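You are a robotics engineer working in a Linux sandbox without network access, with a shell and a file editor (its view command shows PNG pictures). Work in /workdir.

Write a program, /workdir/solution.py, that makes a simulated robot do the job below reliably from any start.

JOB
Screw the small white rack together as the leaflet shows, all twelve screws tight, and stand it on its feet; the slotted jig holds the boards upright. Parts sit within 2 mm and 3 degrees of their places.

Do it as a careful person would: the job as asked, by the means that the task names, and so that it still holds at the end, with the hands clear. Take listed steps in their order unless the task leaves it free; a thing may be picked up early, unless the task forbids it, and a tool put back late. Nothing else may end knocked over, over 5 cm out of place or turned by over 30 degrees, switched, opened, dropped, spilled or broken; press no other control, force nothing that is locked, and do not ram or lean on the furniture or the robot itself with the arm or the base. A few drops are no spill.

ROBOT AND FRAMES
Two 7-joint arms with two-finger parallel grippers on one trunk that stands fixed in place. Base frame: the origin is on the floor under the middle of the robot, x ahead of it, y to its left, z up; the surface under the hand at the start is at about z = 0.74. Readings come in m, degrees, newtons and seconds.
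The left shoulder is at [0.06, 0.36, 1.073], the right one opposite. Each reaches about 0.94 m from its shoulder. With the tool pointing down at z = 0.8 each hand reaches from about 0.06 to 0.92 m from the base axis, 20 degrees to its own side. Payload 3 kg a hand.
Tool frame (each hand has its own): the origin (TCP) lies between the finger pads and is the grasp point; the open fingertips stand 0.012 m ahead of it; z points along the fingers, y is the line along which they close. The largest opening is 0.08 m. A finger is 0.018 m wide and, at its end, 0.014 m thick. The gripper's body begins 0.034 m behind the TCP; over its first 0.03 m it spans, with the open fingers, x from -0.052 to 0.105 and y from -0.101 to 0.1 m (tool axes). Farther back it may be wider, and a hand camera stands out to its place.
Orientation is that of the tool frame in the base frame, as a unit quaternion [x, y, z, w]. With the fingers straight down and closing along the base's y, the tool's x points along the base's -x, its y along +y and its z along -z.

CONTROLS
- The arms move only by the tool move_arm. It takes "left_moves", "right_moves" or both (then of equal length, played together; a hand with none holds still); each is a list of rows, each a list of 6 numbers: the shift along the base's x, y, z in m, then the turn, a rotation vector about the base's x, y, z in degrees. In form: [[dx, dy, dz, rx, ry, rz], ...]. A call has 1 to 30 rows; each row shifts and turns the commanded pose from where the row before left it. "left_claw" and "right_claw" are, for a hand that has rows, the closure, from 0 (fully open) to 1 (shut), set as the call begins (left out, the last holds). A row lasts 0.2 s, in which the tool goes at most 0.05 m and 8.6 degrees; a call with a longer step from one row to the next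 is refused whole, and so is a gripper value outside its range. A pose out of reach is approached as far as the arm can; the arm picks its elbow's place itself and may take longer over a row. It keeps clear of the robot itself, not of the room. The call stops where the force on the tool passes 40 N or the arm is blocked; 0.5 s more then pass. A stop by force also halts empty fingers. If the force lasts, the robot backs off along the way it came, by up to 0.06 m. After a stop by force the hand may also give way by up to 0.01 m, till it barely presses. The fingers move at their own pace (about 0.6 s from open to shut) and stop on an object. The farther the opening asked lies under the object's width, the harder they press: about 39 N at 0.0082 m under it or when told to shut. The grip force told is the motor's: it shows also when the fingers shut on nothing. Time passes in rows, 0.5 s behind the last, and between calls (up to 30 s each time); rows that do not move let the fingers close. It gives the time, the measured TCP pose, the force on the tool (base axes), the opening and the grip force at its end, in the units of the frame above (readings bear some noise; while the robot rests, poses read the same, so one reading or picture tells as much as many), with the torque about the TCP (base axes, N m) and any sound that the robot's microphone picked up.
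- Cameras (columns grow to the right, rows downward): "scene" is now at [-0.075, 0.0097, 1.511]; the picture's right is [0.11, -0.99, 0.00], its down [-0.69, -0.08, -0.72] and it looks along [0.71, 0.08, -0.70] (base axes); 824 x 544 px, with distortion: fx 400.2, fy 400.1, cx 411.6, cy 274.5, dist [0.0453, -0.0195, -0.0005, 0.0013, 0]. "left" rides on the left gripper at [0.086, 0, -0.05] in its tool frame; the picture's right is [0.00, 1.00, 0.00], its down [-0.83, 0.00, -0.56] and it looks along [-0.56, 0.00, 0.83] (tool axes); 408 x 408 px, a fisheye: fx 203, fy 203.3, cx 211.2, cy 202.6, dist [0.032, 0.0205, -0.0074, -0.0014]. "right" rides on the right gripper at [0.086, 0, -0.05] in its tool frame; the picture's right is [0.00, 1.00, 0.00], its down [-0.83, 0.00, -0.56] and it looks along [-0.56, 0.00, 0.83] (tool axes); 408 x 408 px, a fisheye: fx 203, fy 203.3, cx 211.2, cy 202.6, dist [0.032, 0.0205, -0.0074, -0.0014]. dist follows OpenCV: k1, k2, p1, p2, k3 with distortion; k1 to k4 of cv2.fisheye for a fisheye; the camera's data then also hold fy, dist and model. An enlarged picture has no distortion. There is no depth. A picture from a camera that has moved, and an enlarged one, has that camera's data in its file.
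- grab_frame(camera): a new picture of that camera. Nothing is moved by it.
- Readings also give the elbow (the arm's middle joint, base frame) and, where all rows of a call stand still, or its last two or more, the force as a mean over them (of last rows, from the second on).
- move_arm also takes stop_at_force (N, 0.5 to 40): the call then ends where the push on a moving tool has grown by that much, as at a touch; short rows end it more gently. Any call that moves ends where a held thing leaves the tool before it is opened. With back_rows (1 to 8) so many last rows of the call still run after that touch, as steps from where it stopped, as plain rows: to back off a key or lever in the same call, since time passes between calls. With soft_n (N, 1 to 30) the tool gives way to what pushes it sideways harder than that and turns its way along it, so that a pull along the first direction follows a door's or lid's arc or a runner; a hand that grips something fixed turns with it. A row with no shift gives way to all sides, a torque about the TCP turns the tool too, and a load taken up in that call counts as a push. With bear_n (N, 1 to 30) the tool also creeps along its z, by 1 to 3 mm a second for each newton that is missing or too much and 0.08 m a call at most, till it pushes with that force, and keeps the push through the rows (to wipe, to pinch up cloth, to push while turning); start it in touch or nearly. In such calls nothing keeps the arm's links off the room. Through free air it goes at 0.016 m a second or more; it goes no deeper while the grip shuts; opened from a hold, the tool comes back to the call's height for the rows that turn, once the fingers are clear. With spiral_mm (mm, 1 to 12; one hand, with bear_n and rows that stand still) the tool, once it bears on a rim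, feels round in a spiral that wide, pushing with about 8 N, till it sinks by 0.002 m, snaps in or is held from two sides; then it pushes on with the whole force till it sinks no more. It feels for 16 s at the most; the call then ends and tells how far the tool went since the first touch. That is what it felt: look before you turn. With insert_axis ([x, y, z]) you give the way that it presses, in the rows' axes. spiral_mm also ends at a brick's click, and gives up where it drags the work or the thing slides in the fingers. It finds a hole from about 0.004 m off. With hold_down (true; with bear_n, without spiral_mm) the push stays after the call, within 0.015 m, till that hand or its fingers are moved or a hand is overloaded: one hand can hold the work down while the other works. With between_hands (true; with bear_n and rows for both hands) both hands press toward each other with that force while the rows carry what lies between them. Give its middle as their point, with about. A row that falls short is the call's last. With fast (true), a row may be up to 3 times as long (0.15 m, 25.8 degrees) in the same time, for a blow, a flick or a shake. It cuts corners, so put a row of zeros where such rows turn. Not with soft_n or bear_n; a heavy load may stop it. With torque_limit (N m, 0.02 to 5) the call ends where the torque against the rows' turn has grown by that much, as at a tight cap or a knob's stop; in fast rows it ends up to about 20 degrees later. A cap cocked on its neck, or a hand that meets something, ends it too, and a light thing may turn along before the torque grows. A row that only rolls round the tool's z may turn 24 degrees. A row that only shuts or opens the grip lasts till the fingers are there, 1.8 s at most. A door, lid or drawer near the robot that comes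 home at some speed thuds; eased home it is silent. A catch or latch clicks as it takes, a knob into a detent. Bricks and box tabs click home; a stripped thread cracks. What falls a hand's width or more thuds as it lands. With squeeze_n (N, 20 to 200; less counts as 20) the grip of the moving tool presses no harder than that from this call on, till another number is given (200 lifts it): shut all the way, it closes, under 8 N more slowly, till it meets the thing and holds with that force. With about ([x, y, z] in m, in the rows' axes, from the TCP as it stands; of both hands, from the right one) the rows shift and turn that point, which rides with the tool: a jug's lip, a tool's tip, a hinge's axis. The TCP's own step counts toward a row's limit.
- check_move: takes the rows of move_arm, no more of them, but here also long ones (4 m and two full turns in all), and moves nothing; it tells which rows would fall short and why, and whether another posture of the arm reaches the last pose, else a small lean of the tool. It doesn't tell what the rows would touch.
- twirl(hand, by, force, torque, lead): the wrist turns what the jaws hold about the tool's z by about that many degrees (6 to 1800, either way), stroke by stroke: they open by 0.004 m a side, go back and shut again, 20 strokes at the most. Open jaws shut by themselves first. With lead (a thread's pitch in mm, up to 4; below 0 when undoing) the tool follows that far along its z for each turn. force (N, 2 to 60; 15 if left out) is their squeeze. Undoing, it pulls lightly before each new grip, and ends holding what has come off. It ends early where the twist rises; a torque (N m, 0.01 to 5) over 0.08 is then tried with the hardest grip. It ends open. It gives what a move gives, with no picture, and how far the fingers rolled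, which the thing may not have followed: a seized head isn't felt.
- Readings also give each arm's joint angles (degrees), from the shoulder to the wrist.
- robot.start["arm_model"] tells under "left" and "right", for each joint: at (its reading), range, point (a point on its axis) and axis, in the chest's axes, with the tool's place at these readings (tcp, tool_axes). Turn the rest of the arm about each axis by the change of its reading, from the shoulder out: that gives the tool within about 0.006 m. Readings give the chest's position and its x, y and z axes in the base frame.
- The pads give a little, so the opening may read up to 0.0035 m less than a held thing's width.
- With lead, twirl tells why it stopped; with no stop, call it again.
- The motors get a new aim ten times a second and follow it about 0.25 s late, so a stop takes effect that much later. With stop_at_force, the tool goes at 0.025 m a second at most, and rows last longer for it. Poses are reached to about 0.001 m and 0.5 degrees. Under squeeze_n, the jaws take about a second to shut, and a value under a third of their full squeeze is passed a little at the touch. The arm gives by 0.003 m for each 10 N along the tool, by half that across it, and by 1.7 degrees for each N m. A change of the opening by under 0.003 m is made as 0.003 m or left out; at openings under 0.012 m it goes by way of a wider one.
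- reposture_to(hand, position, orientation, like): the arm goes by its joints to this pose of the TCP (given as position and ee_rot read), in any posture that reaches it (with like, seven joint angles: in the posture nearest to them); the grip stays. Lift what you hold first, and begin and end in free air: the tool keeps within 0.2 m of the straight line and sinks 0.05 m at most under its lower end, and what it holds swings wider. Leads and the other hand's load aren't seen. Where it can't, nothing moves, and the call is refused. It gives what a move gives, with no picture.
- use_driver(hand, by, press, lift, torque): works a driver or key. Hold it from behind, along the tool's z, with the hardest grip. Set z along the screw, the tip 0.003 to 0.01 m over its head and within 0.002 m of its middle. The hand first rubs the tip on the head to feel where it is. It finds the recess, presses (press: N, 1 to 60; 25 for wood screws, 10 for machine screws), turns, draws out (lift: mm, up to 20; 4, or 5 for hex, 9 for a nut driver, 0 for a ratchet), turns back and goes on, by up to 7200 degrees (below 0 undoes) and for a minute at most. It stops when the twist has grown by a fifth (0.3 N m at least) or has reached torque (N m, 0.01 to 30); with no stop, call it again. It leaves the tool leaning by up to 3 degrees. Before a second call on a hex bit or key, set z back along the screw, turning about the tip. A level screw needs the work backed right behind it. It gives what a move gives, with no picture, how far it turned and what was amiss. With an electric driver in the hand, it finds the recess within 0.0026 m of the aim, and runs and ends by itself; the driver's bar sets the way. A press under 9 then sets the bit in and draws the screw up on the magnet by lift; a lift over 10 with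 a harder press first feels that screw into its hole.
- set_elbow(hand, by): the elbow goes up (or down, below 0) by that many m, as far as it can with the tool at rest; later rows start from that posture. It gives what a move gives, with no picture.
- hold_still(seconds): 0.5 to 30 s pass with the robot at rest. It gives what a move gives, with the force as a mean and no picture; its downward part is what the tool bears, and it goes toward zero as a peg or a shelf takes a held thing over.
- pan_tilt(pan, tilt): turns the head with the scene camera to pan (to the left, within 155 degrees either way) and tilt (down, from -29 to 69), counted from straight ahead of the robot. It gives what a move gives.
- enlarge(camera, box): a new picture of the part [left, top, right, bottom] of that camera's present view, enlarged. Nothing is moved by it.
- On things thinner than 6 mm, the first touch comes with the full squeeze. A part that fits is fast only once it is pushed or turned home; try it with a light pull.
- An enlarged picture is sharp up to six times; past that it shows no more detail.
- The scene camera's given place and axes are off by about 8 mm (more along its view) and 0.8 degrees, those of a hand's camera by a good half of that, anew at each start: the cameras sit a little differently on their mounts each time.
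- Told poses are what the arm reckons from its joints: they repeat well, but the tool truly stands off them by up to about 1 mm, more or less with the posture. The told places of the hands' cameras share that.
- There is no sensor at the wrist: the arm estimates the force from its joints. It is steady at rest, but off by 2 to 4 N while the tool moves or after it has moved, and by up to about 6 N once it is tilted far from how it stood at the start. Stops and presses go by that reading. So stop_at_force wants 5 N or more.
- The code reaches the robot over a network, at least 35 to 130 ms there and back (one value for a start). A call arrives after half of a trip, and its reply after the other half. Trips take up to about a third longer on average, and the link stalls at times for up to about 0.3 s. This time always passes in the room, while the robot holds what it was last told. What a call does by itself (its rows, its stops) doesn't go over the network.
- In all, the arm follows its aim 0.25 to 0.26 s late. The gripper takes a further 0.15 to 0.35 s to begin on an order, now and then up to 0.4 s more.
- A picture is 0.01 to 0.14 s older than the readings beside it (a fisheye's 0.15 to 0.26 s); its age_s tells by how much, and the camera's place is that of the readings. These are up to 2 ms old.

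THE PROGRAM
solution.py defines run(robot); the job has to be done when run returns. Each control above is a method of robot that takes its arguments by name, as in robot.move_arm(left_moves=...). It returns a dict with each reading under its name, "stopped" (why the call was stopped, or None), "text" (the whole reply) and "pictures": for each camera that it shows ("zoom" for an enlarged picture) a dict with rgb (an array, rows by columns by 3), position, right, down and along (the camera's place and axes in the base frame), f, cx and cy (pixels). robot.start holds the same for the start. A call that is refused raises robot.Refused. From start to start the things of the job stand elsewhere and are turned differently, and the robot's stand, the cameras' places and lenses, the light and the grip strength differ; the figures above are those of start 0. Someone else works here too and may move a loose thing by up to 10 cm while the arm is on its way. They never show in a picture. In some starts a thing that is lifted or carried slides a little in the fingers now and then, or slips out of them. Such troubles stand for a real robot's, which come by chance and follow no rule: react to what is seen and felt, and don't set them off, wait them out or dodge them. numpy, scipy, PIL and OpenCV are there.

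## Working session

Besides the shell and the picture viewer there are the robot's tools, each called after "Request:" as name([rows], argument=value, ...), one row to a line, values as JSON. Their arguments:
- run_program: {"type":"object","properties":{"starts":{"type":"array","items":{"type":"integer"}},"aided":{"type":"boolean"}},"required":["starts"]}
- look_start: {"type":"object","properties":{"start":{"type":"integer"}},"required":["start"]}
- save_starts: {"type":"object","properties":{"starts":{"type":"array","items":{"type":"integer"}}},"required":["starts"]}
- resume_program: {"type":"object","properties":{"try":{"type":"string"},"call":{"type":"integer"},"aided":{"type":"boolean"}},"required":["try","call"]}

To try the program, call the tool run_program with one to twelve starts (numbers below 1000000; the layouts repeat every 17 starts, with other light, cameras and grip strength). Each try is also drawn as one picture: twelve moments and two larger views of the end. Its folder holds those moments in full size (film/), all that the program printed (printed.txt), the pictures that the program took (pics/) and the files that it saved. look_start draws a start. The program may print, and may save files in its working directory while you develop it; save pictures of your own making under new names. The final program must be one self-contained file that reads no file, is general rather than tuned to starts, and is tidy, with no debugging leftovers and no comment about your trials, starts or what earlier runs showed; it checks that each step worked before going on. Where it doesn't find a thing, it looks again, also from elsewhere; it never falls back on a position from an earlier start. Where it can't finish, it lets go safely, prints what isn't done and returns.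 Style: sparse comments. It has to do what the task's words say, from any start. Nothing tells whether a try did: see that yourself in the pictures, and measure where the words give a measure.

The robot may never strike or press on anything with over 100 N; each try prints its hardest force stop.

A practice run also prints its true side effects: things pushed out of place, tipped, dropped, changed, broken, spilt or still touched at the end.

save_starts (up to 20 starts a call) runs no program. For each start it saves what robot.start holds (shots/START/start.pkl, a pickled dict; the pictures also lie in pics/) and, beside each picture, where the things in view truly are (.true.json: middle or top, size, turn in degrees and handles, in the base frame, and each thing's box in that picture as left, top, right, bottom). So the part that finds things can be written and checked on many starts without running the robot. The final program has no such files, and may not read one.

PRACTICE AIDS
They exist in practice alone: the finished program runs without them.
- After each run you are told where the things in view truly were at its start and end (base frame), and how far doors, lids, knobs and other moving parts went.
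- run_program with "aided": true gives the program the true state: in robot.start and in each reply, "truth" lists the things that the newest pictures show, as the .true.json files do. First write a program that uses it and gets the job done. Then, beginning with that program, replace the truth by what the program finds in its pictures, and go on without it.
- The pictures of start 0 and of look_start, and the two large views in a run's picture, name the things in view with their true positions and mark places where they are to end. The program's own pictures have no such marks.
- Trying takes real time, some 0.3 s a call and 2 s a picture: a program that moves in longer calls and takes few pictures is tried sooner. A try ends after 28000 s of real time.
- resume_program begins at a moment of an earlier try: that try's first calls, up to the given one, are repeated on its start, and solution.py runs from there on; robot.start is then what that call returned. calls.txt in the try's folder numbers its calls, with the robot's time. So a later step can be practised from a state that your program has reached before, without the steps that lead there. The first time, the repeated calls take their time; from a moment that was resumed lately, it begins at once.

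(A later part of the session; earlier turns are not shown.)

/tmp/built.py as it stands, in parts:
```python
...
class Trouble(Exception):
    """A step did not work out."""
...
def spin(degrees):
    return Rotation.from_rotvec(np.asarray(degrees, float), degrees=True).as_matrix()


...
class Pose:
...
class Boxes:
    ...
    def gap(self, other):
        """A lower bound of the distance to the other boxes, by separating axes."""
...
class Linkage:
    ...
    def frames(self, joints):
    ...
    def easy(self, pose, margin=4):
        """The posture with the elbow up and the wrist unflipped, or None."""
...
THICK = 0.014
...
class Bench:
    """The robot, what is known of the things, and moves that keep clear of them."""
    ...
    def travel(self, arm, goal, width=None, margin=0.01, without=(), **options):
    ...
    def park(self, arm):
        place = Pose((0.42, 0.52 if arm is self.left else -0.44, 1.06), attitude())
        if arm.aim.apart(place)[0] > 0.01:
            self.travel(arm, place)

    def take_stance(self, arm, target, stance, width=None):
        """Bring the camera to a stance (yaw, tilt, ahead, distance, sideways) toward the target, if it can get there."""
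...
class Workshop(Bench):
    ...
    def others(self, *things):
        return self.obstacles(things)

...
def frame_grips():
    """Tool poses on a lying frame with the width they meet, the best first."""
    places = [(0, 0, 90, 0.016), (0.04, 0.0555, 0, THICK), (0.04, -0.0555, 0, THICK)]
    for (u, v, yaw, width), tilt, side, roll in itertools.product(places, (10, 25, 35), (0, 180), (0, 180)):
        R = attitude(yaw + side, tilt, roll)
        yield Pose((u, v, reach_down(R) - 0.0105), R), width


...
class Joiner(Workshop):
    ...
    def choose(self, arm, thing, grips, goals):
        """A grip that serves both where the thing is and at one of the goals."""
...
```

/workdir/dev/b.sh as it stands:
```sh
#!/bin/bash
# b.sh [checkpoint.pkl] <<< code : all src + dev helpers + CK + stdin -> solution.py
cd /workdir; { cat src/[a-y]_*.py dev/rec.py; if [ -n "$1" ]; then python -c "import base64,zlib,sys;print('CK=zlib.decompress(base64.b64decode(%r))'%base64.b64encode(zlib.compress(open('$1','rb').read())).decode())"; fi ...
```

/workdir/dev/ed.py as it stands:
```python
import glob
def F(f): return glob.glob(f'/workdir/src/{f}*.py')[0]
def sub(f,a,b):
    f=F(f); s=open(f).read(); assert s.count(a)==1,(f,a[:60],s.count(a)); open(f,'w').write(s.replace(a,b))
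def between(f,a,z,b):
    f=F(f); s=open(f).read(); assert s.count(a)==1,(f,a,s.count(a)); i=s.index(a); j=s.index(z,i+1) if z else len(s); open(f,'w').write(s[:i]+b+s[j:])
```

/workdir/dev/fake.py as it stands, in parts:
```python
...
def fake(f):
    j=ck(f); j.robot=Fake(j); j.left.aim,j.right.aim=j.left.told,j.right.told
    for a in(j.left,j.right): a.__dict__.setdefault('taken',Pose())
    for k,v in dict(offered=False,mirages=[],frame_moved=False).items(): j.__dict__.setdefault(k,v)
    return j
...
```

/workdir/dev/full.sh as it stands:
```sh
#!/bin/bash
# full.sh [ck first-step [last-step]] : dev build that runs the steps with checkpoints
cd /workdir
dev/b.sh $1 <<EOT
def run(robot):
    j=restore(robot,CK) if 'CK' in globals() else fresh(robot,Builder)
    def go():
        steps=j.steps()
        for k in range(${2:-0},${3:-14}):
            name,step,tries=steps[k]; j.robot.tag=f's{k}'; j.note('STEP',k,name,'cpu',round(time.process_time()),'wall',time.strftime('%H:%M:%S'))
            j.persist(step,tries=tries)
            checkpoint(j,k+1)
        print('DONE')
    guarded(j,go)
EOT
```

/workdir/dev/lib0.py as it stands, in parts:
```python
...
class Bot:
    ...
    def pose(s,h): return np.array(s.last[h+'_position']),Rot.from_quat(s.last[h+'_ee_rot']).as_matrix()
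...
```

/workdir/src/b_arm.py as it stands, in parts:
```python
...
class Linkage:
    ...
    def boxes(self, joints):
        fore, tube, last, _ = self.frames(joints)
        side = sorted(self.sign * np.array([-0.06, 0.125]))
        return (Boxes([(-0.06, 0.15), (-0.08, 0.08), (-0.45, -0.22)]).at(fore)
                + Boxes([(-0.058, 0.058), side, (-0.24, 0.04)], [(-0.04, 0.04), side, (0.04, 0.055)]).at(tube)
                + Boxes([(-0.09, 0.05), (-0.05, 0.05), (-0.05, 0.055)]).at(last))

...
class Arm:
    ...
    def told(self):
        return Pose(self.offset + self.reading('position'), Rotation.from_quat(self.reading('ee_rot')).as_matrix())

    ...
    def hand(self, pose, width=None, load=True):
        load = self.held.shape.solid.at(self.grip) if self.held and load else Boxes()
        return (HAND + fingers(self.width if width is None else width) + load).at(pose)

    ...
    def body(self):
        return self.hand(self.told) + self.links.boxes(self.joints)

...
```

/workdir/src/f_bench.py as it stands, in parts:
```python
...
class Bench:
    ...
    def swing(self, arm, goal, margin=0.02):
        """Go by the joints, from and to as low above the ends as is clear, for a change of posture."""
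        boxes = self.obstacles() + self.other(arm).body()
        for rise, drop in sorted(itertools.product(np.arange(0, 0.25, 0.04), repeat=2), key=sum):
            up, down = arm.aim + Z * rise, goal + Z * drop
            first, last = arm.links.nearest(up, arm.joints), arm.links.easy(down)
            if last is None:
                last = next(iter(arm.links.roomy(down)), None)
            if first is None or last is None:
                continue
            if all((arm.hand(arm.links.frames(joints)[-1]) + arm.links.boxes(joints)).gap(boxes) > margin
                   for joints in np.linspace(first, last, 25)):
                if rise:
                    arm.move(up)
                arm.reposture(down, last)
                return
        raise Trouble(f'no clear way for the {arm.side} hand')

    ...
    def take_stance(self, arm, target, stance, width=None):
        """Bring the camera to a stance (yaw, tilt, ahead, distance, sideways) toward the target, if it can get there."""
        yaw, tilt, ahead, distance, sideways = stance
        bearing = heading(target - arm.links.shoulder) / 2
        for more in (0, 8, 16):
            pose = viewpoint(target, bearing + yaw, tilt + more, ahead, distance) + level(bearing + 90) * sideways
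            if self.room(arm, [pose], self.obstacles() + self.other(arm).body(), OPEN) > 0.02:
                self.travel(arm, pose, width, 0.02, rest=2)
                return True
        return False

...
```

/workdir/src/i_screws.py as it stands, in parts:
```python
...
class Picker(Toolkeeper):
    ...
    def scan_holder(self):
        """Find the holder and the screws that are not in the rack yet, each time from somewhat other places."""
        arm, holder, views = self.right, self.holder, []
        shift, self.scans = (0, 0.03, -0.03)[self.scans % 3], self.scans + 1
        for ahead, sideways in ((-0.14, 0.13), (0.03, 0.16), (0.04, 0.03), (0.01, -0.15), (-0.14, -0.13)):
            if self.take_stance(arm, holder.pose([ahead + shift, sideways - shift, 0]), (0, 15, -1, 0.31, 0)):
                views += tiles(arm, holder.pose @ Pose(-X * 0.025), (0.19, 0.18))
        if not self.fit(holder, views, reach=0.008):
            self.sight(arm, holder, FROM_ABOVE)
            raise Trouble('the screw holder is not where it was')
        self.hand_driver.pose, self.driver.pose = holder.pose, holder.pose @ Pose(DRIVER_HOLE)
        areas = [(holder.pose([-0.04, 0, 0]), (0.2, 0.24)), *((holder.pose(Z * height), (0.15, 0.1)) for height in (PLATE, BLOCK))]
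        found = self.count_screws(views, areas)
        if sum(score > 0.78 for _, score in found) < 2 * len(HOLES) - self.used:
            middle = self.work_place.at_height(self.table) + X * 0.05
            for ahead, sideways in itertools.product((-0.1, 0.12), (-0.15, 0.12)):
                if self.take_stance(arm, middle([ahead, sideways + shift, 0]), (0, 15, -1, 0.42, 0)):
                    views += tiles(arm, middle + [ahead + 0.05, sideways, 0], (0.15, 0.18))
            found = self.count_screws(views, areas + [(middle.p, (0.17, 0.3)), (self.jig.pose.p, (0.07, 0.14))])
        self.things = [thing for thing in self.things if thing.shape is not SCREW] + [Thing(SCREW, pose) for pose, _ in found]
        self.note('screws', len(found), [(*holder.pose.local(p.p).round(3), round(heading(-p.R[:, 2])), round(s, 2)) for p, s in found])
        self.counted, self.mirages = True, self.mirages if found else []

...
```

```bash
cd /workdir; cat > /tmp/s3.py <<'E'
exec(open('/workdir/dev/fake.py').read())
note=Bench.note; Bench.note=lambda s,*a: None if a[0] in('edges','holes','elbow') else note(s,*a)
for f in ['runs/050_start51/ck_8.pkl','runs/050_start58/ck_8.pkl','runs/050_start65/ck_11.pkl']:
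    j=fake(f); arm=j.right; print(f,'left',j.left.told.p,'holder',j.holder.pose.p,'frame',j.frame.pose.p)
    for ahead, sideways in ((-0.14, 0.13), (0.03, 0.16), (0.04, 0.03), (0.01, -0.15), (-0.14, -0.13)):
        shift=(0,0.03,-0.03)[j.scans%3]
        try: r=j.take_stance(arm, j.holder.pose([ahead+shift, sideways-shift, 0]), (0, 15, -1, 0.31, 0))
        except Trouble as e: r=e
        print(ahead,sideways,r,arm.aim.p,arm.joints, 'gaps', [(t.shape.name,round((arm.hand(arm.aim)+arm.links.boxes(arm.joints)).gap(t.solid),3)) for t in j.things if (arm.hand(arm.aim)+arm.links.boxes(arm.joints)).gap(t.solid)<0.05], round(arm.body().gap(j.left.body()),3))
E
python3 /tmp/s3.py; cat src/b_arm.py
```

```text
runs/050_start51/ck_8.pkl left [0.6932 0.0855 1.0719] holder [ 0.7296 -0.1996  0.7391] frame [0.6345 0.097  0.9322]
-0.14 0.13 True [ 0.5436 -0.0441  1.0137] [ 33.27     1.3742  -0.     133.507  -15.4566  23.8041  30.    ] gaps [] 0.023
0.03 0.16 False [ 0.5436 -0.0441  1.0137] [ 33.27     1.3742  -0.     133.507  -15.4566  23.8041  30.    ] gaps [] 0.023
0.04 0.03 no clear way for the right hand [ 0.5436 -0.0441  1.0137] [ 33.27     1.3742  -0.     133.507  -15.4566  23.8041  30.    ] gaps [] 0.023
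0.01 -0.15 True [ 0.7309 -0.3189  1.0133] [  4.5184  17.6301  -1.0053 108.3232  -0.2632  39.0568   2.    ] gaps [] 0.181
-0.14 -0.13 True [ 0.5809 -0.298   1.0133] [  8.7108  -5.6362  -1.8269 139.2178  -2.0322  31.4565   5.    ] gaps [] 0.187
runs/050_start58/ck_8.pkl left [ 0.7723 -0.0123  1.072 ] holder [ 0.8293 -0.3003  0.7388] frame [0.7121 0.0021 0.9321]
-0.14 0.13 True [ 0.6053 -0.1497  1.0084] [ 19.1877   2.4237  -0.     136.9718 -24.4345  10.89    32.    ] gaps [] 0.043
0.03 0.16 False [ 0.6053 -0.1497  1.0084] [ 19.1877   2.4237  -0.     136.9718 -24.4345  10.89    32.    ] gaps [] 0.043
0.04 0.03 no clear way for the right hand [ 0.6053 -0.1497  1.0084] [ 19.1877   2.4237  -0.     136.9718 -24.4345  10.89    32.    ] gaps [] 0.043
0.01 -0.15 True [ 0.8307 -0.4211  1.0131] [-4.2005 35.9444 -0.5766 79.4458  1.2337 49.6288 -3.    ] gaps [] 0.174
-0.14 -0.13 True [ 0.6807 -0.4008  1.0131] [ -1.5035   9.7084  -2.3752 119.7487   1.5237  35.5675  -3.    ] gaps [] 0.178
runs/050_start65/ck_11.pkl left [0.6706 0.0501 1.078 ] holder [ 0.7293 -0.2509  0.739 ] frame [0.6108 0.0647 0.9383]
-0.14 0.13 True [ 0.5064 -0.1039  1.0085] [ 24.2248  -8.2703   2.7733 148.7358 -34.2791  11.066   45.    ] gaps [] 0.06
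0.03 0.16 False [ 0.5064 -0.1039  1.0085] [ 24.2248  -8.2703   2.7733 148.7358 -34.2791  11.066   45.    ] gaps [] 0.06
0.04 0.03 no clear way for the right hand [ 0.5064 -0.1039  1.0085] [ 24.2248  -8.2703   2.7733 148.7358 -34.2791  11.066   45.    ] gaps [] 0.06
0.01 -0.15 True [ 0.7304 -0.371   1.0132] [  0.2332  17.3694  -1.2695 108.7349   0.7893  38.9025  -1.    ] gaps [] 0.191
-0.14 -0.13 True [ 0.5805 -0.3502  1.0132] [  2.7482  -6.2843  -1.6637 139.9984  -0.61    31.2852   1.    ] gaps [] 0.19


# ---------------------------------------------------------------- the arms

JOINT_RANGE = np.array([[-164, 164], [-99, 99], [-164, 164], [38, 174], [-164, 164], [-33, 179], [-209, 119.0]])
UPPER_ARM, FOREARM, WRIST = np.array([[0.0825, 0, 0.316], [-0.0825, 0, 0.384], [-0.088, 0, 0.207]])
FINGERTIP = 0.012
SHUT, OPEN = 0.0015, 0.08
CAMERA = Pose((0.0863, 0, -0.0506), spin(-Y * 34.24) @ spin(Z * 90))
HAND = Boxes([(-0.022, 0.022), (-0.104, 0.104), (-0.07, -0.0355)],
             [(-0.029, 0.029), (-0.104, 0.104), (-0.15, -0.07)],
             [(-0.053, -0.02), (-0.018, 0.018), (-0.084, -0.044)],
             [(0.02, 0.085), (-0.009, 0.009), (-0.1, -0.068)],
             [(-0.046, 0.046), (-0.046, 0.046), (-0.3, -0.11)]
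             ) + Boxes([(-0.0135, 0.0135), (-0.0135, 0.0135), (-0.026, -0.004)]).at(CAMERA)
FINGER = Boxes([(-0.009, 0.009), (0, 0.0148), (-0.006, FINGERTIP)],
               [(-0.01, 0.01), (0, 0.02), (-0.016, -0.006)],
               [(-0.0105, 0.0105), (0, 0.026), (-0.034, -0.016)])


def fingers(width):
    middles = FINGER.c + Y * width / 2
    return Boxes.of(middles, FINGER.R, FINGER.h) + Boxes.of(middles * [1, -1, 1], FINGER.R, FINGER.h)


def reach_down(R):
    """How far the fingers reach below the TCP in this attitude."""
    return -fingers(0).at(Pose(R=R)).corners()[:, 2].min()


def turn_z(angle):
    c, s, zero = np.cos(angle), np.sin(angle), np.zeros_like(angle)
    return np.stack([c, -s, zero, s, c, zero, zero, zero, zero + 1], -1).reshape(np.shape(angle) + (3, 3))


def turn_y(angle):
    c, s, zero = np.cos(angle), np.sin(angle), np.zeros_like(angle)
    return np.stack([c, zero, s, zero, zero + 1, zero, -s, zero, c], -1).reshape(np.shape(angle) + (3, 3))


class Linkage:
    """Kinematics of one arm; sign is +1 for the right one."""

    def __init__(self, sign):
        self.sign = sign
        self.shoulder = np.array([0.06, -0.36 * sign, 1.073])

    def frames(self, joints):
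        q, s = np.radians(joints), self.sign
        upper = turn_z(s * q[0]) @ turn_y(q[1]) @ turn_z(s * q[2])
        fore = upper @ turn_y(q[3])
        last = fore @ turn_z(s * q[4]) @ turn_y(q[5])
        elbow = self.shoulder + upper @ UPPER_ARM
        wrist = elbow + fore @ FOREARM
        return (Pose(wrist, fore), Pose(wrist, fore @ turn_z(s * q[4])), Pose(wrist, last),
                Pose(wrist + last @ WRIST, last @ turn_z(s * q[6])))

    def boxes(self, joints):
        fore, tube, last, _ = self.frames(joints)
        side = sorted(self.sign * np.array([-0.06, 0.125]))
        return (Boxes([(-0.06, 0.15), (-0.08, 0.08), (-0.45, -0.22)]).at(fore)
                + Boxes([(-0.058, 0.058), side, (-0.24, 0.04)], [(-0.04, 0.04), side, (0.04, 0.055)]).at(tube)
                + Boxes([(-0.09, 0.05), (-0.05, 0.05), (-0.05, 0.055)]).at(last))

    def postures(self, pose, margin=4):
        """All joint sets that reach the pose, one for each step of the last joint."""
        s, q7 = self.sign, np.radians(np.arange(-208, 119, 1.0))
        last = pose.R @ turn_z(-s * q7)
        back = np.einsum('nij,ni->nj', last, self.shoulder - pose.p + last @ WRIST)
        a, b = np.linalg.norm(UPPER_ARM), np.linalg.norm(FOREARM)
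        cosine = ((back * back).sum(1) - a * a - b * b) / (2 * a * b)
        q4 = np.arccos(np.clip(cosine, -1, 1)) + np.arcsin(UPPER_ARM[0] / a) - np.arcsin(FOREARM[0] / b)
        seen = -FOREARM - turn_y(-q4) @ UPPER_ARM
        share = seen[:, 2] / np.hypot(back[:, 0], back[:, 2])
        good = (abs(cosine) < 1) & (abs(share) < 1)
        q7, last, back, q4, seen, share = (v[good] for v in (q7, last, back, q4, seen, share))
        found = []
        for branch in (1, -1):
            q6 = np.arctan2(-back[:, 0], back[:, 2]) + branch * np.arccos(share)
            u = np.einsum('nij,nj->ni', turn_y(q6), back)
            q5 = np.arctan2(seen[:, 1], seen[:, 0]) - np.arctan2(u[:, 1], u[:, 0])
            upper = last @ turn_y(-q6) @ turn_z(-q5) @ turn_y(-q4)
            for e in (1, -1):
                found.append(np.c_[s * np.arctan2(e * upper[:, 1, 2], e * upper[:, 0, 2]),
                                   e * np.arccos(np.clip(upper[:, 2, 2], -1, 1)),
                                   s * np.arctan2(e * upper[:, 2, 1], -e * upper[:, 2, 0]), q4, s * q5, q6, q7])
        joints = np.degrees(np.vstack(found))
        joints[:, :6] = wrap(joints[:, :6])
        return joints[((joints > JOINT_RANGE[:, 0] + margin) & (joints < JOINT_RANGE[:, 1] - margin)).all(1)]

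    def easy(self, pose, margin=4):
        """The posture with the elbow up and the wrist unflipped, or None."""
        joints = self.postures(pose, margin)
        # With the upper arm upright, the first joint can stand in for the third.
        twist = np.radians(joints[:, 2])
        upright = (abs(joints[:, 1] * np.sin(twist)) < 0.6) & (abs(joints[:, 1]) < 5)
        joints[upright, :3] = np.c_[wrap(joints[:, 0] + joints[:, 2]), joints[:, 1] * np.cos(twist), 0 * twist][upright]
        joints = joints[(abs(joints[:, 4]) < 75) & (abs(joints[:, 2]) < 50) & (abs(joints[:, 0]) < 75)]
        return joints[(joints[:, 2] ** 2 + 0.1 * joints[:, 4] ** 2).argmin()] if len(joints) else None

    def roomy(self, pose):
        """Postures far from the joints' limits and from a straight wrist, the best first."""
        joints = self.postures(pose)
        slack = np.minimum(joints - JOINT_RANGE[:, 0], JOINT_RANGE[:, 1] - joints)
        cost = ((np.maximum(30 - slack, 0) ** 2).sum(1) + np.maximum(30 - joints[:, 5], 0) ** 2
                + 0.1 * joints[:, 2] ** 2 + 0.05 * joints[:, 0] ** 2)
        return joints[cost.argsort()]

    def nearest(self, pose, start):
        joints = self.postures(pose, 1)
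        return joints[((joints - start) ** 2).sum(1).argmin()] if len(joints) else None


class Arm:
    def __init__(self, bench, side):
        self.bench, self.side = bench, side
        self.links = Linkage(1 if side == 'right' else -1)
        self.mount = CAMERA
        self.held, self.grip, self.held_width, self.taken = None, Pose(), 0.0, Pose()
        self.offset = np.zeros(3)
        self.aim = self.told

    def reading(self, name):
        return self.bench.state[f'{self.side}_{name}']

    @property
    def told(self):
        return Pose(self.offset + self.reading('position'), Rotation.from_quat(self.reading('ee_rot')).as_matrix())

    @property
    def joints(self):
        return np.array(self.reading('joint angles'))

    @property
    def flipped(self):
        return abs(self.joints[4]) > 85 or abs(self.joints[2]) > 60

    @property
    def width(self):
        return self.reading('grip_width')

    @property
    def force(self):
        return np.array(self.reading('ft_force'))

    def hand(self, pose, width=None, load=True):
        load = self.held.shape.solid.at(self.grip) if self.held and load else Boxes()
        return (HAND + fingers(self.width if width is None else width) + load).at(pose)

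    def carrying(self, pose):
        """The tool pose that puts the held thing at a pose."""
        return pose @ self.grip.inverse()

    def check_hold(self):
        """Keep the held thing's pose up to date; one that has slipped out is taken to have dropped straight down."""
        thing = self.held
        if thing:
            thing.pose = self.told @ self.grip
            if self.width < 0.55 * self.held_width:
                self.held, thing.pose = None, Pose(thing.pose.p, self.taken.R).at_height(self.taken.p[2])
                raise Lost(f'the {thing.shape.name} slipped from the {self.side} hand')

    def hold(self, thing, tool):
        self.held, self.grip, self.held_width, self.taken = thing, tool.inverse() @ thing.pose, self.width, thing.pose

    def take(self, thing, width):
        """Shut the fingers on a thing that is so wide."""
        opening = self.width
        for rest in (1, 5):
            self.move(width=0, rest=rest, squeeze_n=200)
            if -0.004 < self.width - width < 0.002:
                return self.hold(thing, self.told)
        missed = Trouble(f'the fingers missed the {thing.shape.name} (opening {self.width * 1000:.1f} mm)')
        self.move(width=opening, rest=5)
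        self.back_off(-self.aim.R[:, 2] * 0.05, step=0.012)
        raise missed

    def release(self, width):
        self.check_hold()
        self.held = None
        self.move(width=width)

    def body(self):
        return self.hand(self.told) + self.links.boxes(self.joints)

    def move(self, *poses, width=None, step=0.045, turn=8.0, rest=0, about=(0, 0, 0), feel=False, **options):
        """Go through the poses. With `feel`, a stop is told instead of raised."""
        path = [self.aim]
        for pose in poses:
            path += path[-1].toward(pose, step, turn, about)
        rows = [[*map(float, b.p - a.p), *map(float, spin_of(b.R @ a.R.T))] for a, b in zip(path, path[1:])]
        rows += [[0.0] * 6] * max(rest, 0 if rows else 1)
        if width is not None:
            options[f'{self.side}_claw'] = float(np.clip(1 - width / OPEN, 0, 1))
        for first in range(0, len(rows), 30):
            stopped = self.bench.call('move_arm', **{f'{self.side}_moves': rows[first:first + 30]}, **options)['stopped']
            self.aim = self.told if stopped or 'bear_n' in options else path[min(first + 30, len(path) - 1)]
            self.check_hold()
            if stopped:
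                if feel:
                    return stopped
                raise Bump(stopped)
        distance, angle = self.aim.apart(self.told)
        if not feel and (distance > 0.012 or angle > 5):
            self.aim = self.told
            raise Bump(f'the {self.side} arm fell short by {distance * 1000:.0f} mm, {angle:.0f} degrees')
        return None

    def settle(self, goal, about=(0, 0, 0), tries=2):
        """Close in on a pose by the steady camera data; the arm goes in steps of 1 mm and half a degree."""
        for _ in range(tries):
            now = self.exact()
            twist = whole_steps(spin_of(goal.R @ now.R.T), 0.5)
            shift = whole_steps(goal(about) - now.turned(spin(twist))(about), 0.001)
            if not twist.any() and not shift.any():
                return
            self.move(self.aim.turned(spin(twist)) + shift, step=0.01, rest=2)

    def back_off(self, shift, **options):
        """Leave a contact, where the commanded pose has run ahead of the tool."""
        self.move(self.aim + shift, feel=True, **options)
        self.aim = self.told

    def raise_elbow(self):
        """A wrist that straightens flips over unless the elbow is up."""
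        easy = self.links.easy(self.aim)
        if easy is not None and abs(self.joints - easy)[[2, 4]].min() > 10:
            before = self.joints
            self.bench.call('set_elbow', hand=self.side, by=0.3)
            self.bench.note('elbow', before, self.joints, easy, (self.told.p - self.aim.p) * 1e3)
            self.check_hold()

    def reposture(self, pose, joints):
        reply = self.bench.call('reposture_to', hand=self.side, position=(pose.p - self.offset).tolist(),
                                orientation=Rotation.from_matrix(pose.R).as_quat().tolist(), like=joints.tolist())
        self.aim = self.told
        self.check_hold()
        if reply['stopped']:
            raise Bump(reply['stopped'])

    def look(self, points, pad=8):
        """An enlarged picture of the hand camera that takes in the points."""
        lens = self.bench.lens[self.side]
        local = (self.told @ self.mount).local(np.reshape(points, (-1, 3)))
        radius = np.hypot(local[:, 0], local[:, 1]) + 1e-9
        angle = np.minimum(np.arctan2(radius, local[:, 2]), 1.2)
        angle *= 1 + sum(k * angle ** (2 * n + 2) for n, k in enumerate(lens['dist']))
        pixels = np.array([lens['cx'], lens['cy']]) + lens['f'] * local[:, :2] * (angle / radius)[:, None]
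        view = View(self.bench.enlarge(self.side, pixels, pad), self.mount)
        self.offset += view.tool.p - self.told.p
        return view

    def exact(self):
        """The tool's pose by the camera's data, which are steadier than the readings."""
        return self.look(self.told(Z * FINGERTIP)).tool
```

```bash
cd /workdir; sed -n 1,45p src/a_geometry.py; cat src/j_driving.py src/h_tool.py; cat dev/rec.py
```

```text
"""Assemble the desk rack: boards into the jig, frames on top, twelve screws, then stand it up."""
import contextlib
import itertools

import cv2
import numpy as np
from scipy.optimize import least_squares
from scipy.spatial.transform import Rotation

X, Y, Z = np.eye(3)


class Trouble(Exception):
    """A step did not work out."""


class Bump(Trouble):
    """A move was stopped or fell short."""


class Lost(Trouble):
    """The held thing left the fingers."""


class Failure(Exception):
    """A step that the job needs has failed for good."""


# ---------------------------------------------------------------- geometry

def unit(v):
    v = np.asarray(v, float)
    return v / np.linalg.norm(v, axis=-1, keepdims=True)


def wrap(degrees, period=360):
    return (degrees + period / 2) % period - period / 2


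def whole_steps(values, step):
    return np.round(values / step - 0.05 * np.sign(values)) * step


def spin(degrees):
    return Rotation.from_rotvec(np.asarray(degrees, float), degrees=True).as_matrix()


# ---------------------------------------------------------------- driving screws

RECESS, BIT_RADIUS = 0.003, 0.0029
AROUND = [(0, 0), (-1, 0), (1, 0), (0, 1), (0, -1), (-1.4, 1.2), (1.4, -1.2), (1.4, 1.2), (-1.4, -1.2)]
HOLE_RIM, HEAD_RIM = (COUNTERSINK, 3, 115), (HEAD_RADIUS, 65, 180)


def rim_marks(view, disc, pose, reach, cover):
    """Marks on a dark disc, given as its radius and the span of angles from the camera's side that are free."""
    near = heading(pose.local(view.pose.p))
    spokes = np.array([level(near + sign * angle) for angle in range(*disc[1:], 6) for sign in (-1, 1)])
    return trace(view, pose, spokes * disc[0], np.cross(Z, spokes), reach, cover, dark=True)


def find_rim(views, place, disc):
    pose, share, _ = refine(disc, views, Pose(place), FREE[:len(views) + 1], (0.003, 0.0015, 0.0006), rim_marks)
    return pose.p if share > 0.65 else None


def find_stud(views, hole):
    """Where a hole and the head of the screw in it are, as the second of two views shows them."""
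    places = [find_rim([view], hole, HOLE_RIM) for view in views]
    if any(place is None for place in places):
        raise Trouble('the hole is not where it was')
    views[0].pose += places[1] - places[0]
    for height in (0.0145, 0.009, 0.003):
        head = find_rim(views, places[1] + Z * height, HEAD_RIM)
        if head is not None and np.linalg.norm((head - places[1])[:2]) < 0.0035:
            return places[1], head
    raise Trouble('no screw shows in the hole')


def find_bit(view, pose, pitch=0.0002):
    """A point on the ray to the tip of a bit near the pose, which shows dark before the white frame."""
    side = unit(np.cross(Z, pose.local(view.pose.p)))
    points = grid(pose @ Pose(R=np.c_[side, Z, np.cross(side, Z)]), (0.011, 0.024), pitch)
    plan = cv2.GaussianBlur(view.plan(points)[..., 2], (0, 0), 1)
    y, x = np.mgrid[-15:33, -25:26] * pitch
    outside = abs(x) - np.minimum(0.0003 + 0.42 * y, BIT_RADIUS)
    score = 1.0
    for sign in (-1, 1):
        light, dark = ((sign * x >= 0) & (abs(outside - band) < 0.0006) for band in (0.0006, -0.0006))
        dark &= y > 0
        score *= np.maximum(cv2.matchTemplate(plan, np.float32(light / light.sum() - dark / dark.sum()), cv2.TM_CCORR), 0)
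    _, contrast, _, (column, row) = cv2.minMaxLoc(score)
    if contrast < 0.2 ** 2:
        raise Trouble('the tip of the bit does not show')
    return points[row + 15, column + 25]


class Driller(Fitter):
    """Works the electric driver."""

    def around(self, step):
        yaw = self.driver.pose.yaw
        return [(level(yaw) * along + level(yaw + 90) * across) * step for along, across in AROUND]

    def gauge_bit(self, rung):
        """Measure where the bit's tip is in the hand: by a picture of it before a rung, and by a touch on that."""
        arm = self.right
        hover = self.upright_over(rung, PROUD + 0.014, 0.035)
        tip, ray = hover(arm.grip.p), hover.R @ (arm.grip.p - arm.mount.p)
        self.travel(arm, hover + (rung - tip + ray * (tip - rung)[2] / ray[2]), margin=0.005, rest=2)
        view = arm.look(self.driver.pose(Boxes([(-0.012, 0.012), (-0.012, 0.012), (-0.005, 0.015)]).corners()))
        ray = view.tool.local(find_bit(view, view.tool @ arm.grip)) - arm.mount.p

        def place_tip(longer):
            axis = arm.grip.R[:, 2]
            tip = arm.mount.p + ray * ((arm.grip.p - arm.mount.p) @ axis - longer) / (ray @ axis)
            self.note('bit', arm.grip.local(tip) * 1e3)
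            arm.grip = Pose(tip, spin_between(arm.grip.p, tip) @ arm.grip.R)

        place_tip(0)
        above = Pose.holding(arm.grip.p, rung + Z * 0.008, arm.aim.R)
        if not (arm.move(above + Z * 0.012, above, step=0.005, feel=True, stop_at_force=6)
                or arm.move(above - Z * 0.02, step=0.0015, feel=True, stop_at_force=6)):
            raise Trouble('the frame is not felt under the bit')
        longer = arm.exact()(arm.grip.p)[2] - rung[2]
        arm.back_off(Z * (PROUD + 0.014), step=0.015)
        if abs(longer) > 0.012:
            raise Trouble('the frame is not felt under the bit')
        place_tip(longer)

    def look_at_stud(self, index, sides=(0.07, 0)):
        arm, views, expected = self.right, [], self.frame.pose(HOLES[index])
        hover = self.upright_over(expected, PROUD + 0.014, 0.035)
        for side in sides:
            self.travel(arm, hover - hover.R[:, 1] * side, margin=0.005, rest=2)
            views.append(arm.look(expected + STUD.grown(0.01).corners()))
        hole, head = find_stud(views, expected)
        self.note('stud', index, (hole - expected) * 1e3, (head - hole) * 1e3)
        self.frame.pose += (hole - expected) / 2
        return hole, head

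    def seat_bit(self, head):
        arm = self.right
        for offset in self.around(0.0012)[:5]:
            arm.move(arm.aim + (head + offset + Z * 0.003 - self.bit()), step=0.008, rest=2)
            self.aim_bit(head + offset + Z * 0.003)
            arm.move(arm.aim - Z * 0.006, step=0.002, rest=5, bear_n=5, **DOWN)
            depth = head[2] - self.bit()[2]
            self.note('seat', (self.bit() - head) * 1e3, arm.force)
            if RECESS / 2 < depth < RECESS + 0.003:
                return
            arm.back_off(Z * (depth + 0.003), step=0.003)
            if depth > RECESS:
                break
        arm.move(arm.aim + Z * 0.012)
        raise Trouble('the bit does not find the recess')

    def start_screw(self, pilot):
        """Hang a screw that stands beside its pilot hole over it by the bit's magnet, and press till it bites."""
        arm, start = self.right, self.bit()[2]
        for offset in self.around(0.0013):
            arm.back_off(Z * 0.004, step=0.002, rest=2)
            self.aim_bit(np.r_[pilot[:2], start + 0.001] + offset)
            arm.move(arm.aim - Z * 0.002, arm.aim - Z * 0.004 - level(self.driver.pose.yaw) * 0.001, step=0.001)
            arm.move(rest=10, bear_n=12, **DOWN)
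            self.note('pressed', (self.bit() - pilot) * 1e3, arm.force)
            if self.bit()[2] < start - 0.002:
                return
        arm.back_off(Z * 0.008, step=0.002)
        raise Trouble('the screw does not bite')

    def run_driver(self, depth):
        """Press on the seated driver, which starts it, till it stalls; gives the height of its tip then."""
        arm = self.right
        arm.move(arm.aim - Z * depth, step=0.0006, bear_n=24, **DOWN)
        for _ in range(8):
            last = self.bit()[2]
            arm.move(rest=8, bear_n=28, **DOWN)
            self.note('run', (self.bit()[2] - self.frame.pose.p[2]) * 1e3, arm.force, arm.reading('wrist_torque'))
            if self.bit()[2] > last - 0.0003:
                break
        stalled = self.bit()[2]
        arm.back_off(Z * 0.012, step=0.004)
        arm.move(arm.aim + Z * 0.022)
        return stalled

    def drive(self, index):
        """Drive a screw till the driver stalls with its head flush."""
        self.take_driver()
        if self.frame_moved:
            self.sight(self.right, self.frame, PAST_DRIVER, FLAT)
        self.frame_moved = True
        self.gauge_bit(self.frame.pose(HOLES[index] * X))
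        hole, head = self.look_at_stud(index)
        self.frame_moved, proud = False, head[2] - hole[2]
        if proud < 0.005 and index not in self.begun:
            self.loose.remove(index)
            self.used, self.counted = self.used - 1, False
            return
        self.seat_bit(head)
        if proud > PROUD - 0.0015:
            self.start_screw(hole + self.misses[index] * (not self.tight))
        self.begun.add(index)
        sunk = hole[2] - self.run_driver(min(proud, PROUD - 0.003))
        self.frame_moved = True
        hole, head = self.look_at_stud(index, (0, 0.07))
        self.frame_moved = False
        if sunk < RECESS - 0.0015 or head[2] > hole[2] + 0.0022:
            raise Trouble('the screw does not go home')
        self.loose.remove(index)
        self.tight.append(index)

    def screw_frame(self):
        """Fix the frame that lies on the boards, from the bottom board to the top one."""
        self.begun = set()
        for _ in range(4):
            for index in sorted(range(len(HOLES)), key=lambda k: self.frame.pose(HOLES[k]) @ [0.3, 1, 0]):
                if index not in self.loose + self.tight:
                    self.persist(self.set_screw, index, tries=8)
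            self.park(self.left)
            for index in sorted(self.loose):
                self.persist(self.drive, index, tries=6)
                if index not in self.tight:
                    break
            self.persist(self.return_driver)
            if len(self.tight) == len(HOLES):
                return
        raise Trouble('screws keep falling out of their holes')


# ---------------------------------------------------------------- the electric driver

DRIVER_GRIP = Pose((0, 0, 0.198), attitude(0, 35))
PAST_DRIVER = (0, 35, -20, 0.38, 0)


class Toolkeeper(Joiner):
    """Takes the electric driver, aims it and puts it back."""

    def check_holder(self):
        self.sight(self.right, self.holder, PAST_DRIVER, FLAT)
        self.hand_driver.pose = self.holder.pose

    def take_driver(self):
        arm, driver = self.right, self.driver
        if arm.held is not driver:
            self.check_holder()
            driver.pose = self.holder.pose @ Pose(DRIVER_HOLE)
            goal = driver.pose @ DRIVER_GRIP
            self.travel(arm, goal - goal.R[:, 2] * 0.06, width=0.066)
            arm.move(goal, step=0.01, stop_at_force=10)
            arm.settle(goal, tries=1)
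            arm.take(driver, 0.042)
        if (rise := self.table + STAND + 0.013 - self.bit()[2]) > 0.002:
            arm.move(arm.aim + Z * rise, step=0.008, stop_at_force=20)

    def return_driver(self):
        arm = self.right
        self.take_driver()
        self.check_holder()
        seat = arm.carrying(self.holder.pose @ Pose(DRIVER_HOLE))
        self.travel(arm, seat + Z * (STAND + 0.004), margin=0.005, rest=2)
        arm.settle(seat + Z * (STAND - PLATE + 0.003), arm.grip.p)
        self.note('down', arm.move(seat - Z * 0.002, step=0.004, feel=True, stop_at_force=8), (arm.told.p - seat.p) * 1e3, arm.force)
        if arm.told.p[2] > seat.p[2] + 0.01:
            arm.move(rest=3, bear_n=7, spiral_mm=4, **DOWN)
            self.note('spiral', (arm.told.p - seat.p) * 1e3)
        if arm.told.p[2] > seat.p[2] + 0.01:
            arm.back_off(Z * (seat.p[2] + STAND + 0.01 - arm.told.p[2]), step=0.008)
            raise Trouble('the driver does not go into its stand')
        arm.release(0.066)
        arm.back_off(-seat.R[:, 2] * 0.06, step=0.015)

    def bit(self):
        return self.right.told(self.right.grip.p)

    def aim_bit(self, place):
        arm = self.right
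        arm.settle(Pose.holding(arm.grip.p, place, arm.aim.R), arm.grip.p)

    def upright_over(self, place, height, clear):
        """The tool pose that holds the upright thing with its origin so high over a place, turned to be in reach."""
        arm, boxes = self.right, self.obstacles() + self.left.body()
        bearing = heading(place - arm.links.shoulder)
        for yaw in bearing + np.array([-15, -5, -25, 5, -35, 15]):
            pose = arm.carrying(Pose.flat(*(place + Z * height), yaw))
            if (self.room(arm, [pose + level(bearing) * 0.008], Boxes()) > 0
                    and arm.hand(pose - Z * clear, load=False).gap(boxes) > 0.004):
                return pose
        raise Trouble('the place is out of reach')

import pickle,time,io,sys,types,base64,zlib,traceback
np.set_printoptions(precision=4,suppress=True,linewidth=170)
class Recorder:
    """dev only: keeps pictures, with tags, and truth"""
    def __init__(s,robot,n=0): s.r=robot; s.start=robot.start; s.Refused=robot.Refused; s.log=[]; s.tag=''; s.truth=[]; s.n=n; s.job=None
    def __getattr__(s,name):
        def f(**k):
            s.n+=1
            r=getattr(s.r,name)(**k)
            if 'truth' in r: s.truth=r['truth']
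            s.last=r
            if name=='enlarge' and s.job is not None:
                j=s.job; s.log.append(dict(tag=s.tag,cam=k['camera'],n=s.n,truth=r.get('truth'),t=j.state['t'],
                    mount=(j.scene_fix if k['camera']=='scene' else getattr(j,k['camera']).mount).__dict__,
                    things=[(t.shape.name,t.pose.p,t.pose.R) for t in j.things],width={a.side:a.width for a in(j.left,j.right)}))
            return r
        return f
def _named():
    d={k:v for k,v in globals().items() if isinstance(v,(type,Shape)) and not k.startswith('_') and (isinstance(v,Shape) or v.__module__==Pose.__module__)}
    d.update({'FRAMES0':FRAMES[0],'FRAMES1':FRAMES[1]}); return d
class _P(pickle.Pickler):
    def persistent_id(s,o):
        if isinstance(o,Recorder): return 'rec'
        return s.ids.get(id(o))
def checkpoint(job,name):
    f=io.BytesIO(); p=_P(f,2); p.ids={id(v):k for k,v in _named().items()}
    state,lens=job.state,job.lens
    job.state={k:v for k,v in state.items() if k!='pictures'}
    job.lens={c:{k:(v.shape if k=='rgb' else v) for k,v in l.items()} for c,l in lens.items()}
    p.dump((job.robot.n,job)); job.state,job.lens=state,lens
    open(f'ck_{name}.pkl','wb').write(f.getvalue()); job.note('CK',name); savelog(job)
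def savelog(job): pickle.dump(job.robot.log,open('log.pkl','wb'))
def restore(robot,data):
    rec=Recorder(robot); d=_named()
    class U(pickle.Unpickler):
        def persistent_load(s,k): return rec if k=='rec' else d[k]
    rec.n,job=U(io.BytesIO(data)).load(); rec.job=job
    for l in job.lens.values(): l['rgb']=np.zeros(l['rgb'],np.uint8)
    return job
def fresh(robot,cls):
    rec=Recorder(robot); rec.job=cls(rec); return rec.job
def tru(job,word):
    for t in job.robot.truth:
        if word in t['name'] and 'size' in t: print('   T',t['name'],t['centre'],t['yaw'],t['tilt'])
def guarded(job,f):
    try: f()
    except Exception: traceback.print_exc(limit=-4,file=sys.stdout)
    savelog(job)
def trn(job,word,near,r=0.03):
    for t in job.robot.truth:
        if word in t['name'] and 'size' in t and np.linalg.norm(np.array(t['centre'])-near)<r: print('   T',t['name'],t['centre'],'tilt',t['tilt'])
def _note(self,*words):
    with open('notes.txt','a') as f: print(f'{self.state["t"]:6.1f} #{self.robot.n}',*words,file=f)
Bench.note=_note
```

```bash
cd /workdir; cat > /tmp/ed2.py <<'E'
exec(open('/workdir/dev/ed.py').read())
sub('a_','''class Lost(Trouble):''','''class Barred(Trouble):
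    """There is no clear way to a pose."""


class Lost(Trouble):''')
sub('f_',"raise Trouble(f'no clear way for","raise Barred(f'no clear way for")
sub('f_','''                self.travel(arm, pose, width, 0.02, rest=2)
                return True''','''                with contextlib.suppress(Barred):
                    self.travel(arm, pose, width, 0.02, rest=2)
                    return True''')
sub('i_s','''self.scans + 1
''','''self.scans + 1
        self.park(self.left)
''')
E
python3 /tmp/ed2.py; python3 /tmp/s2.py 2>&1 | grep -v "screws 0" | grep -v ck_3; cat dev/layouts.py
cat > /tmp/s4.py <<'E'
exec(open('/workdir/dev/fake.py').read())
Bench.note=lambda *a:None
for run in sorted(glob.glob('runs/050_*')+glob.glob('runs/049_*')):
    out=[]
    for c,k in ((2,None),(7,0),(10,1)):
        f=f'{run}/ck_{c}.pkl'
        if not os.path.exists(f): continue
        j=fake(f); arm=j.left
        if k is None:
            j2=fake(f'{run}/ck_3.pkl') if os.path.exists(f'{run}/ck_3.pkl') else None
            if j2 is None: continue
            first,second=j.frames; second.pose=j2.frames[1].pose; second.shape=j2.frames[1].shape
            goals = [second.pose @ Pose((0.02, 0, THICK), spin(Z * turn)) @ Pose(-X * 0.02) for turn in (0, 180)]; thing=first
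        else: thing=j.frames[k]; goals=[j.shelves.pose+Z*THICK]
        try:
            g,w,goal=j.choose(arm,thing,frame_grips(),goals); boxes=j.others(thing)
            gaps=[min(arm.links.boxes(arm.links.easy(p@g)).gap(boxes),0.099) for p in (thing.pose,goal)]
            out.append(f"{g.p[:2].round(3)} tilt{np.degrees(np.arccos(-g.R[2,2])):.0f} {np.round(gaps,3)}")
        except Trouble as e: out.append(str(e))
    print(run[5:],' | '.join(out))
E
python3 /tmp/s4.py
```

```text
runs/050_start51/ck_8.pkl [1, 1, 1, 1, 1, 1, 1, 1, 1] 21
runs/050_start52/ck_8.pkl [1, 1, 1, 1, 1, 1, 1, 1, 1] 22
runs/050_start53/ck_8.pkl [1, 1, 1, 1, 1, 1, 1, 1, 1] 22
runs/050_start55/ck_8.pkl [1, 1, 1, 1, 1, 1, 1, 1, 1] 22
runs/050_start57/ck_8.pkl [1, 1, 1, 1, 1, 1, 1, 1, 1] 22
runs/050_start58/ck_8.pkl [1, 1, 1, 1, 1, 1, 1, 1, 1] 22
runs/050_start59/ck_8.pkl [1, 1, 1, 1, 1, 1, 1, 1, 1] 21
runs/050_start60/ck_8.pkl [1, 1, 1, 1, 1, 1, 1, 1, 1] 22
runs/050_start65/ck_8.pkl [1, 1, 1, 1, 1, 1, 1, 1, 1] 21
runs/050_start51/ck_11.pkl [1, 1, 1, 1, 1, 1, 1, 1, 1] 21
runs/050_start52/ck_11.pkl [1, 1, 1, 1, 1, 1, 1, 1, 1] 22
runs/050_start53/ck_11.pkl [1, 1, 1, 1, 1, 1, 1, 1, 1] 22
runs/050_start55/ck_11.pkl [1, 1, 1, 1, 1, 1, 1, 1, 1] 22
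runs/050_start57/ck_11.pkl [1, 1, 1, 1, 1, 1, 1, 1, 1] 22
runs/050_start58/ck_11.pkl [1, 1, 1, 1, 1, 1, 1, 1, 1] 22
runs/050_start60/ck_11.pkl [1, 1, 1, 1, 1, 1, 1, 1, 1] 22
runs/050_start65/ck_11.pkl [1, 1, 1, 1, 1, 1, 1, 1, 1] 21
exec(open('/workdir/dev/off.py').read())
RUNS={int(r.split('start')[1])%17:r for r in glob.glob('/workdir/runs/04[34]_start*')}
def job(l): return ck(RUNS[l]+'/ck_scan.pkl')
def sketch(j,label,marks={}):
    S=1100; im=np.full((330,380,3),255,np.uint8); P=lambda p:(int(190-p[1]*S),int(140-p[0]*S))
    for c,h in zip(HOLDER.solid.c,HOLDER.solid.h): cv2.rectangle(im,P(c-h),P(c+h),(160,160,160),1)
    for s in j.screws:
        a,b=j.holder.pose.local(s.pose([HEAD,TIP])); col=marks.get(s,((0,0,0),''))
        cv2.line(im,P(a),P(b),col[0],3); cv2.circle(im,P(a),4,col[0],-1)
        cv2.putText(im,col[1],(P(a)[0]+5,P(a)[1]-4),0,0.38,(255,0,0),1)
    cv2.putText(im,label,(150,20),0,0.6,(0,0,255),2); return im
049_start51 [0. 0.] tilt10 [0.098 0.089]
049_start52 [0. 0.] tilt10 [0.096 0.071] | [0. 0.] tilt25 [0.072 0.099] | [0. 0.] tilt25 [0.057 0.099]
049_start53 [0. 0.] tilt10 [0.098 0.078]
049_start54 [0. 0.] tilt10 [0.097 0.068] | [0. 0.] tilt10 [0.044 0.099] | [0. 0.] tilt25 [0.04  0.099]
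049_start56 [0. 0.] tilt10 [0.097 0.066] | [0. 0.] tilt25 [0.074 0.099] | [0. 0.] tilt25 [0.055 0.099]
049_start57 [0. 0.] tilt10 [0.099 0.066]
049_start58 [0.04  0.056] tilt10 [0.099 0.065]
049_start61 [0. 0.] tilt10 [0.097 0.068] | [0. 0.] tilt25 [0.059 0.099] | [0. 0.] tilt25 [0.044 0.099]
049_start62 [0. 0.] tilt10 [0.099 0.097]
049_start64 [0. 0.] tilt10 [0.095 0.065]
049_start66 [0. 0.] tilt10 [0.098 0.067] | [0. 0.] tilt25 [0.055 0.099]
049_start67 [0. 0.] tilt10 [0.099 0.066]
050_start51 [0. 0.] tilt10 [0.099 0.087] | [0. 0.] tilt25 [0.071 0.099] | [0. 0.] tilt25 [0.079 0.099]
050_start52 [0. 0.] tilt10 [0.094 0.07 ] | [0. 0.] tilt10 [0.045 0.099] | [0. 0.] tilt25 [0.06  0.099]
050_start53 [0. 0.] tilt10 [0.098 0.078] | [0. 0.] tilt25 [0.093 0.099] | [0. 0.] tilt25 [0.073 0.099]
050_start55 [0. 0.] tilt10 [0.095 0.067] | [0. 0.] tilt25 [0.077 0.099] | [0. 0.] tilt25 [0.059 0.099]
050_start57 [0. 0.] tilt10 [0.099 0.066] | [0. 0.] tilt25 [0.075 0.099] | [0. 0.] tilt25 [0.054 0.099]
050_start58 [0.04  0.056] tilt10 [0.099 0.066] | [0. 0.] tilt25 [0.092 0.099] | [ 0.04  -0.056] tilt10 [0.063 0.099]
050_start59 [0. 0.] tilt10 [0.099 0.067] | [0. 0.] tilt25 [0.054 0.099]
050_start60 [0. 0.] tilt10 [0.096 0.066] | [0. 0.] tilt25 [0.079 0.099] | [0. 0.] tilt25 [0.057 0.099]
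050_start63 [0. 0.] tilt10 [0.095 0.065]
050_start64 [0. 0.] tilt10 [0.095 0.065]
050_start65 [0. 0.] tilt10 [0.099 0.09 ] | [0. 0.] tilt25 [0.066 0.099] | [0. 0.] tilt25 [0.079 0.099]
050_start66 
```

```bash
cd /workdir; rm -rf /tmp/src_051; cp -r src /tmp/src_051; dev/full.sh; python3 -m py_compile solution.py && tail -15 solution.py; df -h /workdir | tail -1; du -sh runs
```

```text
    for t in job.robot.truth:
        if word in t['name'] and 'size' in t and np.linalg.norm(np.array(t['centre'])-near)<r: print('   T',t['name'],t['centre'],'tilt',t['tilt'])
def _note(self,*words):
    with open('notes.txt','a') as f: print(f'{self.state["t"]:6.1f} #{self.robot.n}',*words,file=f)
Bench.note=_note
def run(robot):
    j=restore(robot,CK) if 'CK' in globals() else fresh(robot,Builder)
    def go():
        steps=j.steps()
        for k in range(0,14):
            name,step,tries=steps[k]; j.robot.tag=f's{k}'; j.note('STEP',k,name,'cpu',round(time.process_time()),'wall',time.strftime('%H:%M:%S'))
            j.persist(step,tries=tries)
            checkpoint(j,k+1)
        print('DONE')
    guarded(j,go)
/dev/vda        252G  4.8G   77G   6% /
3.3G	runs
```

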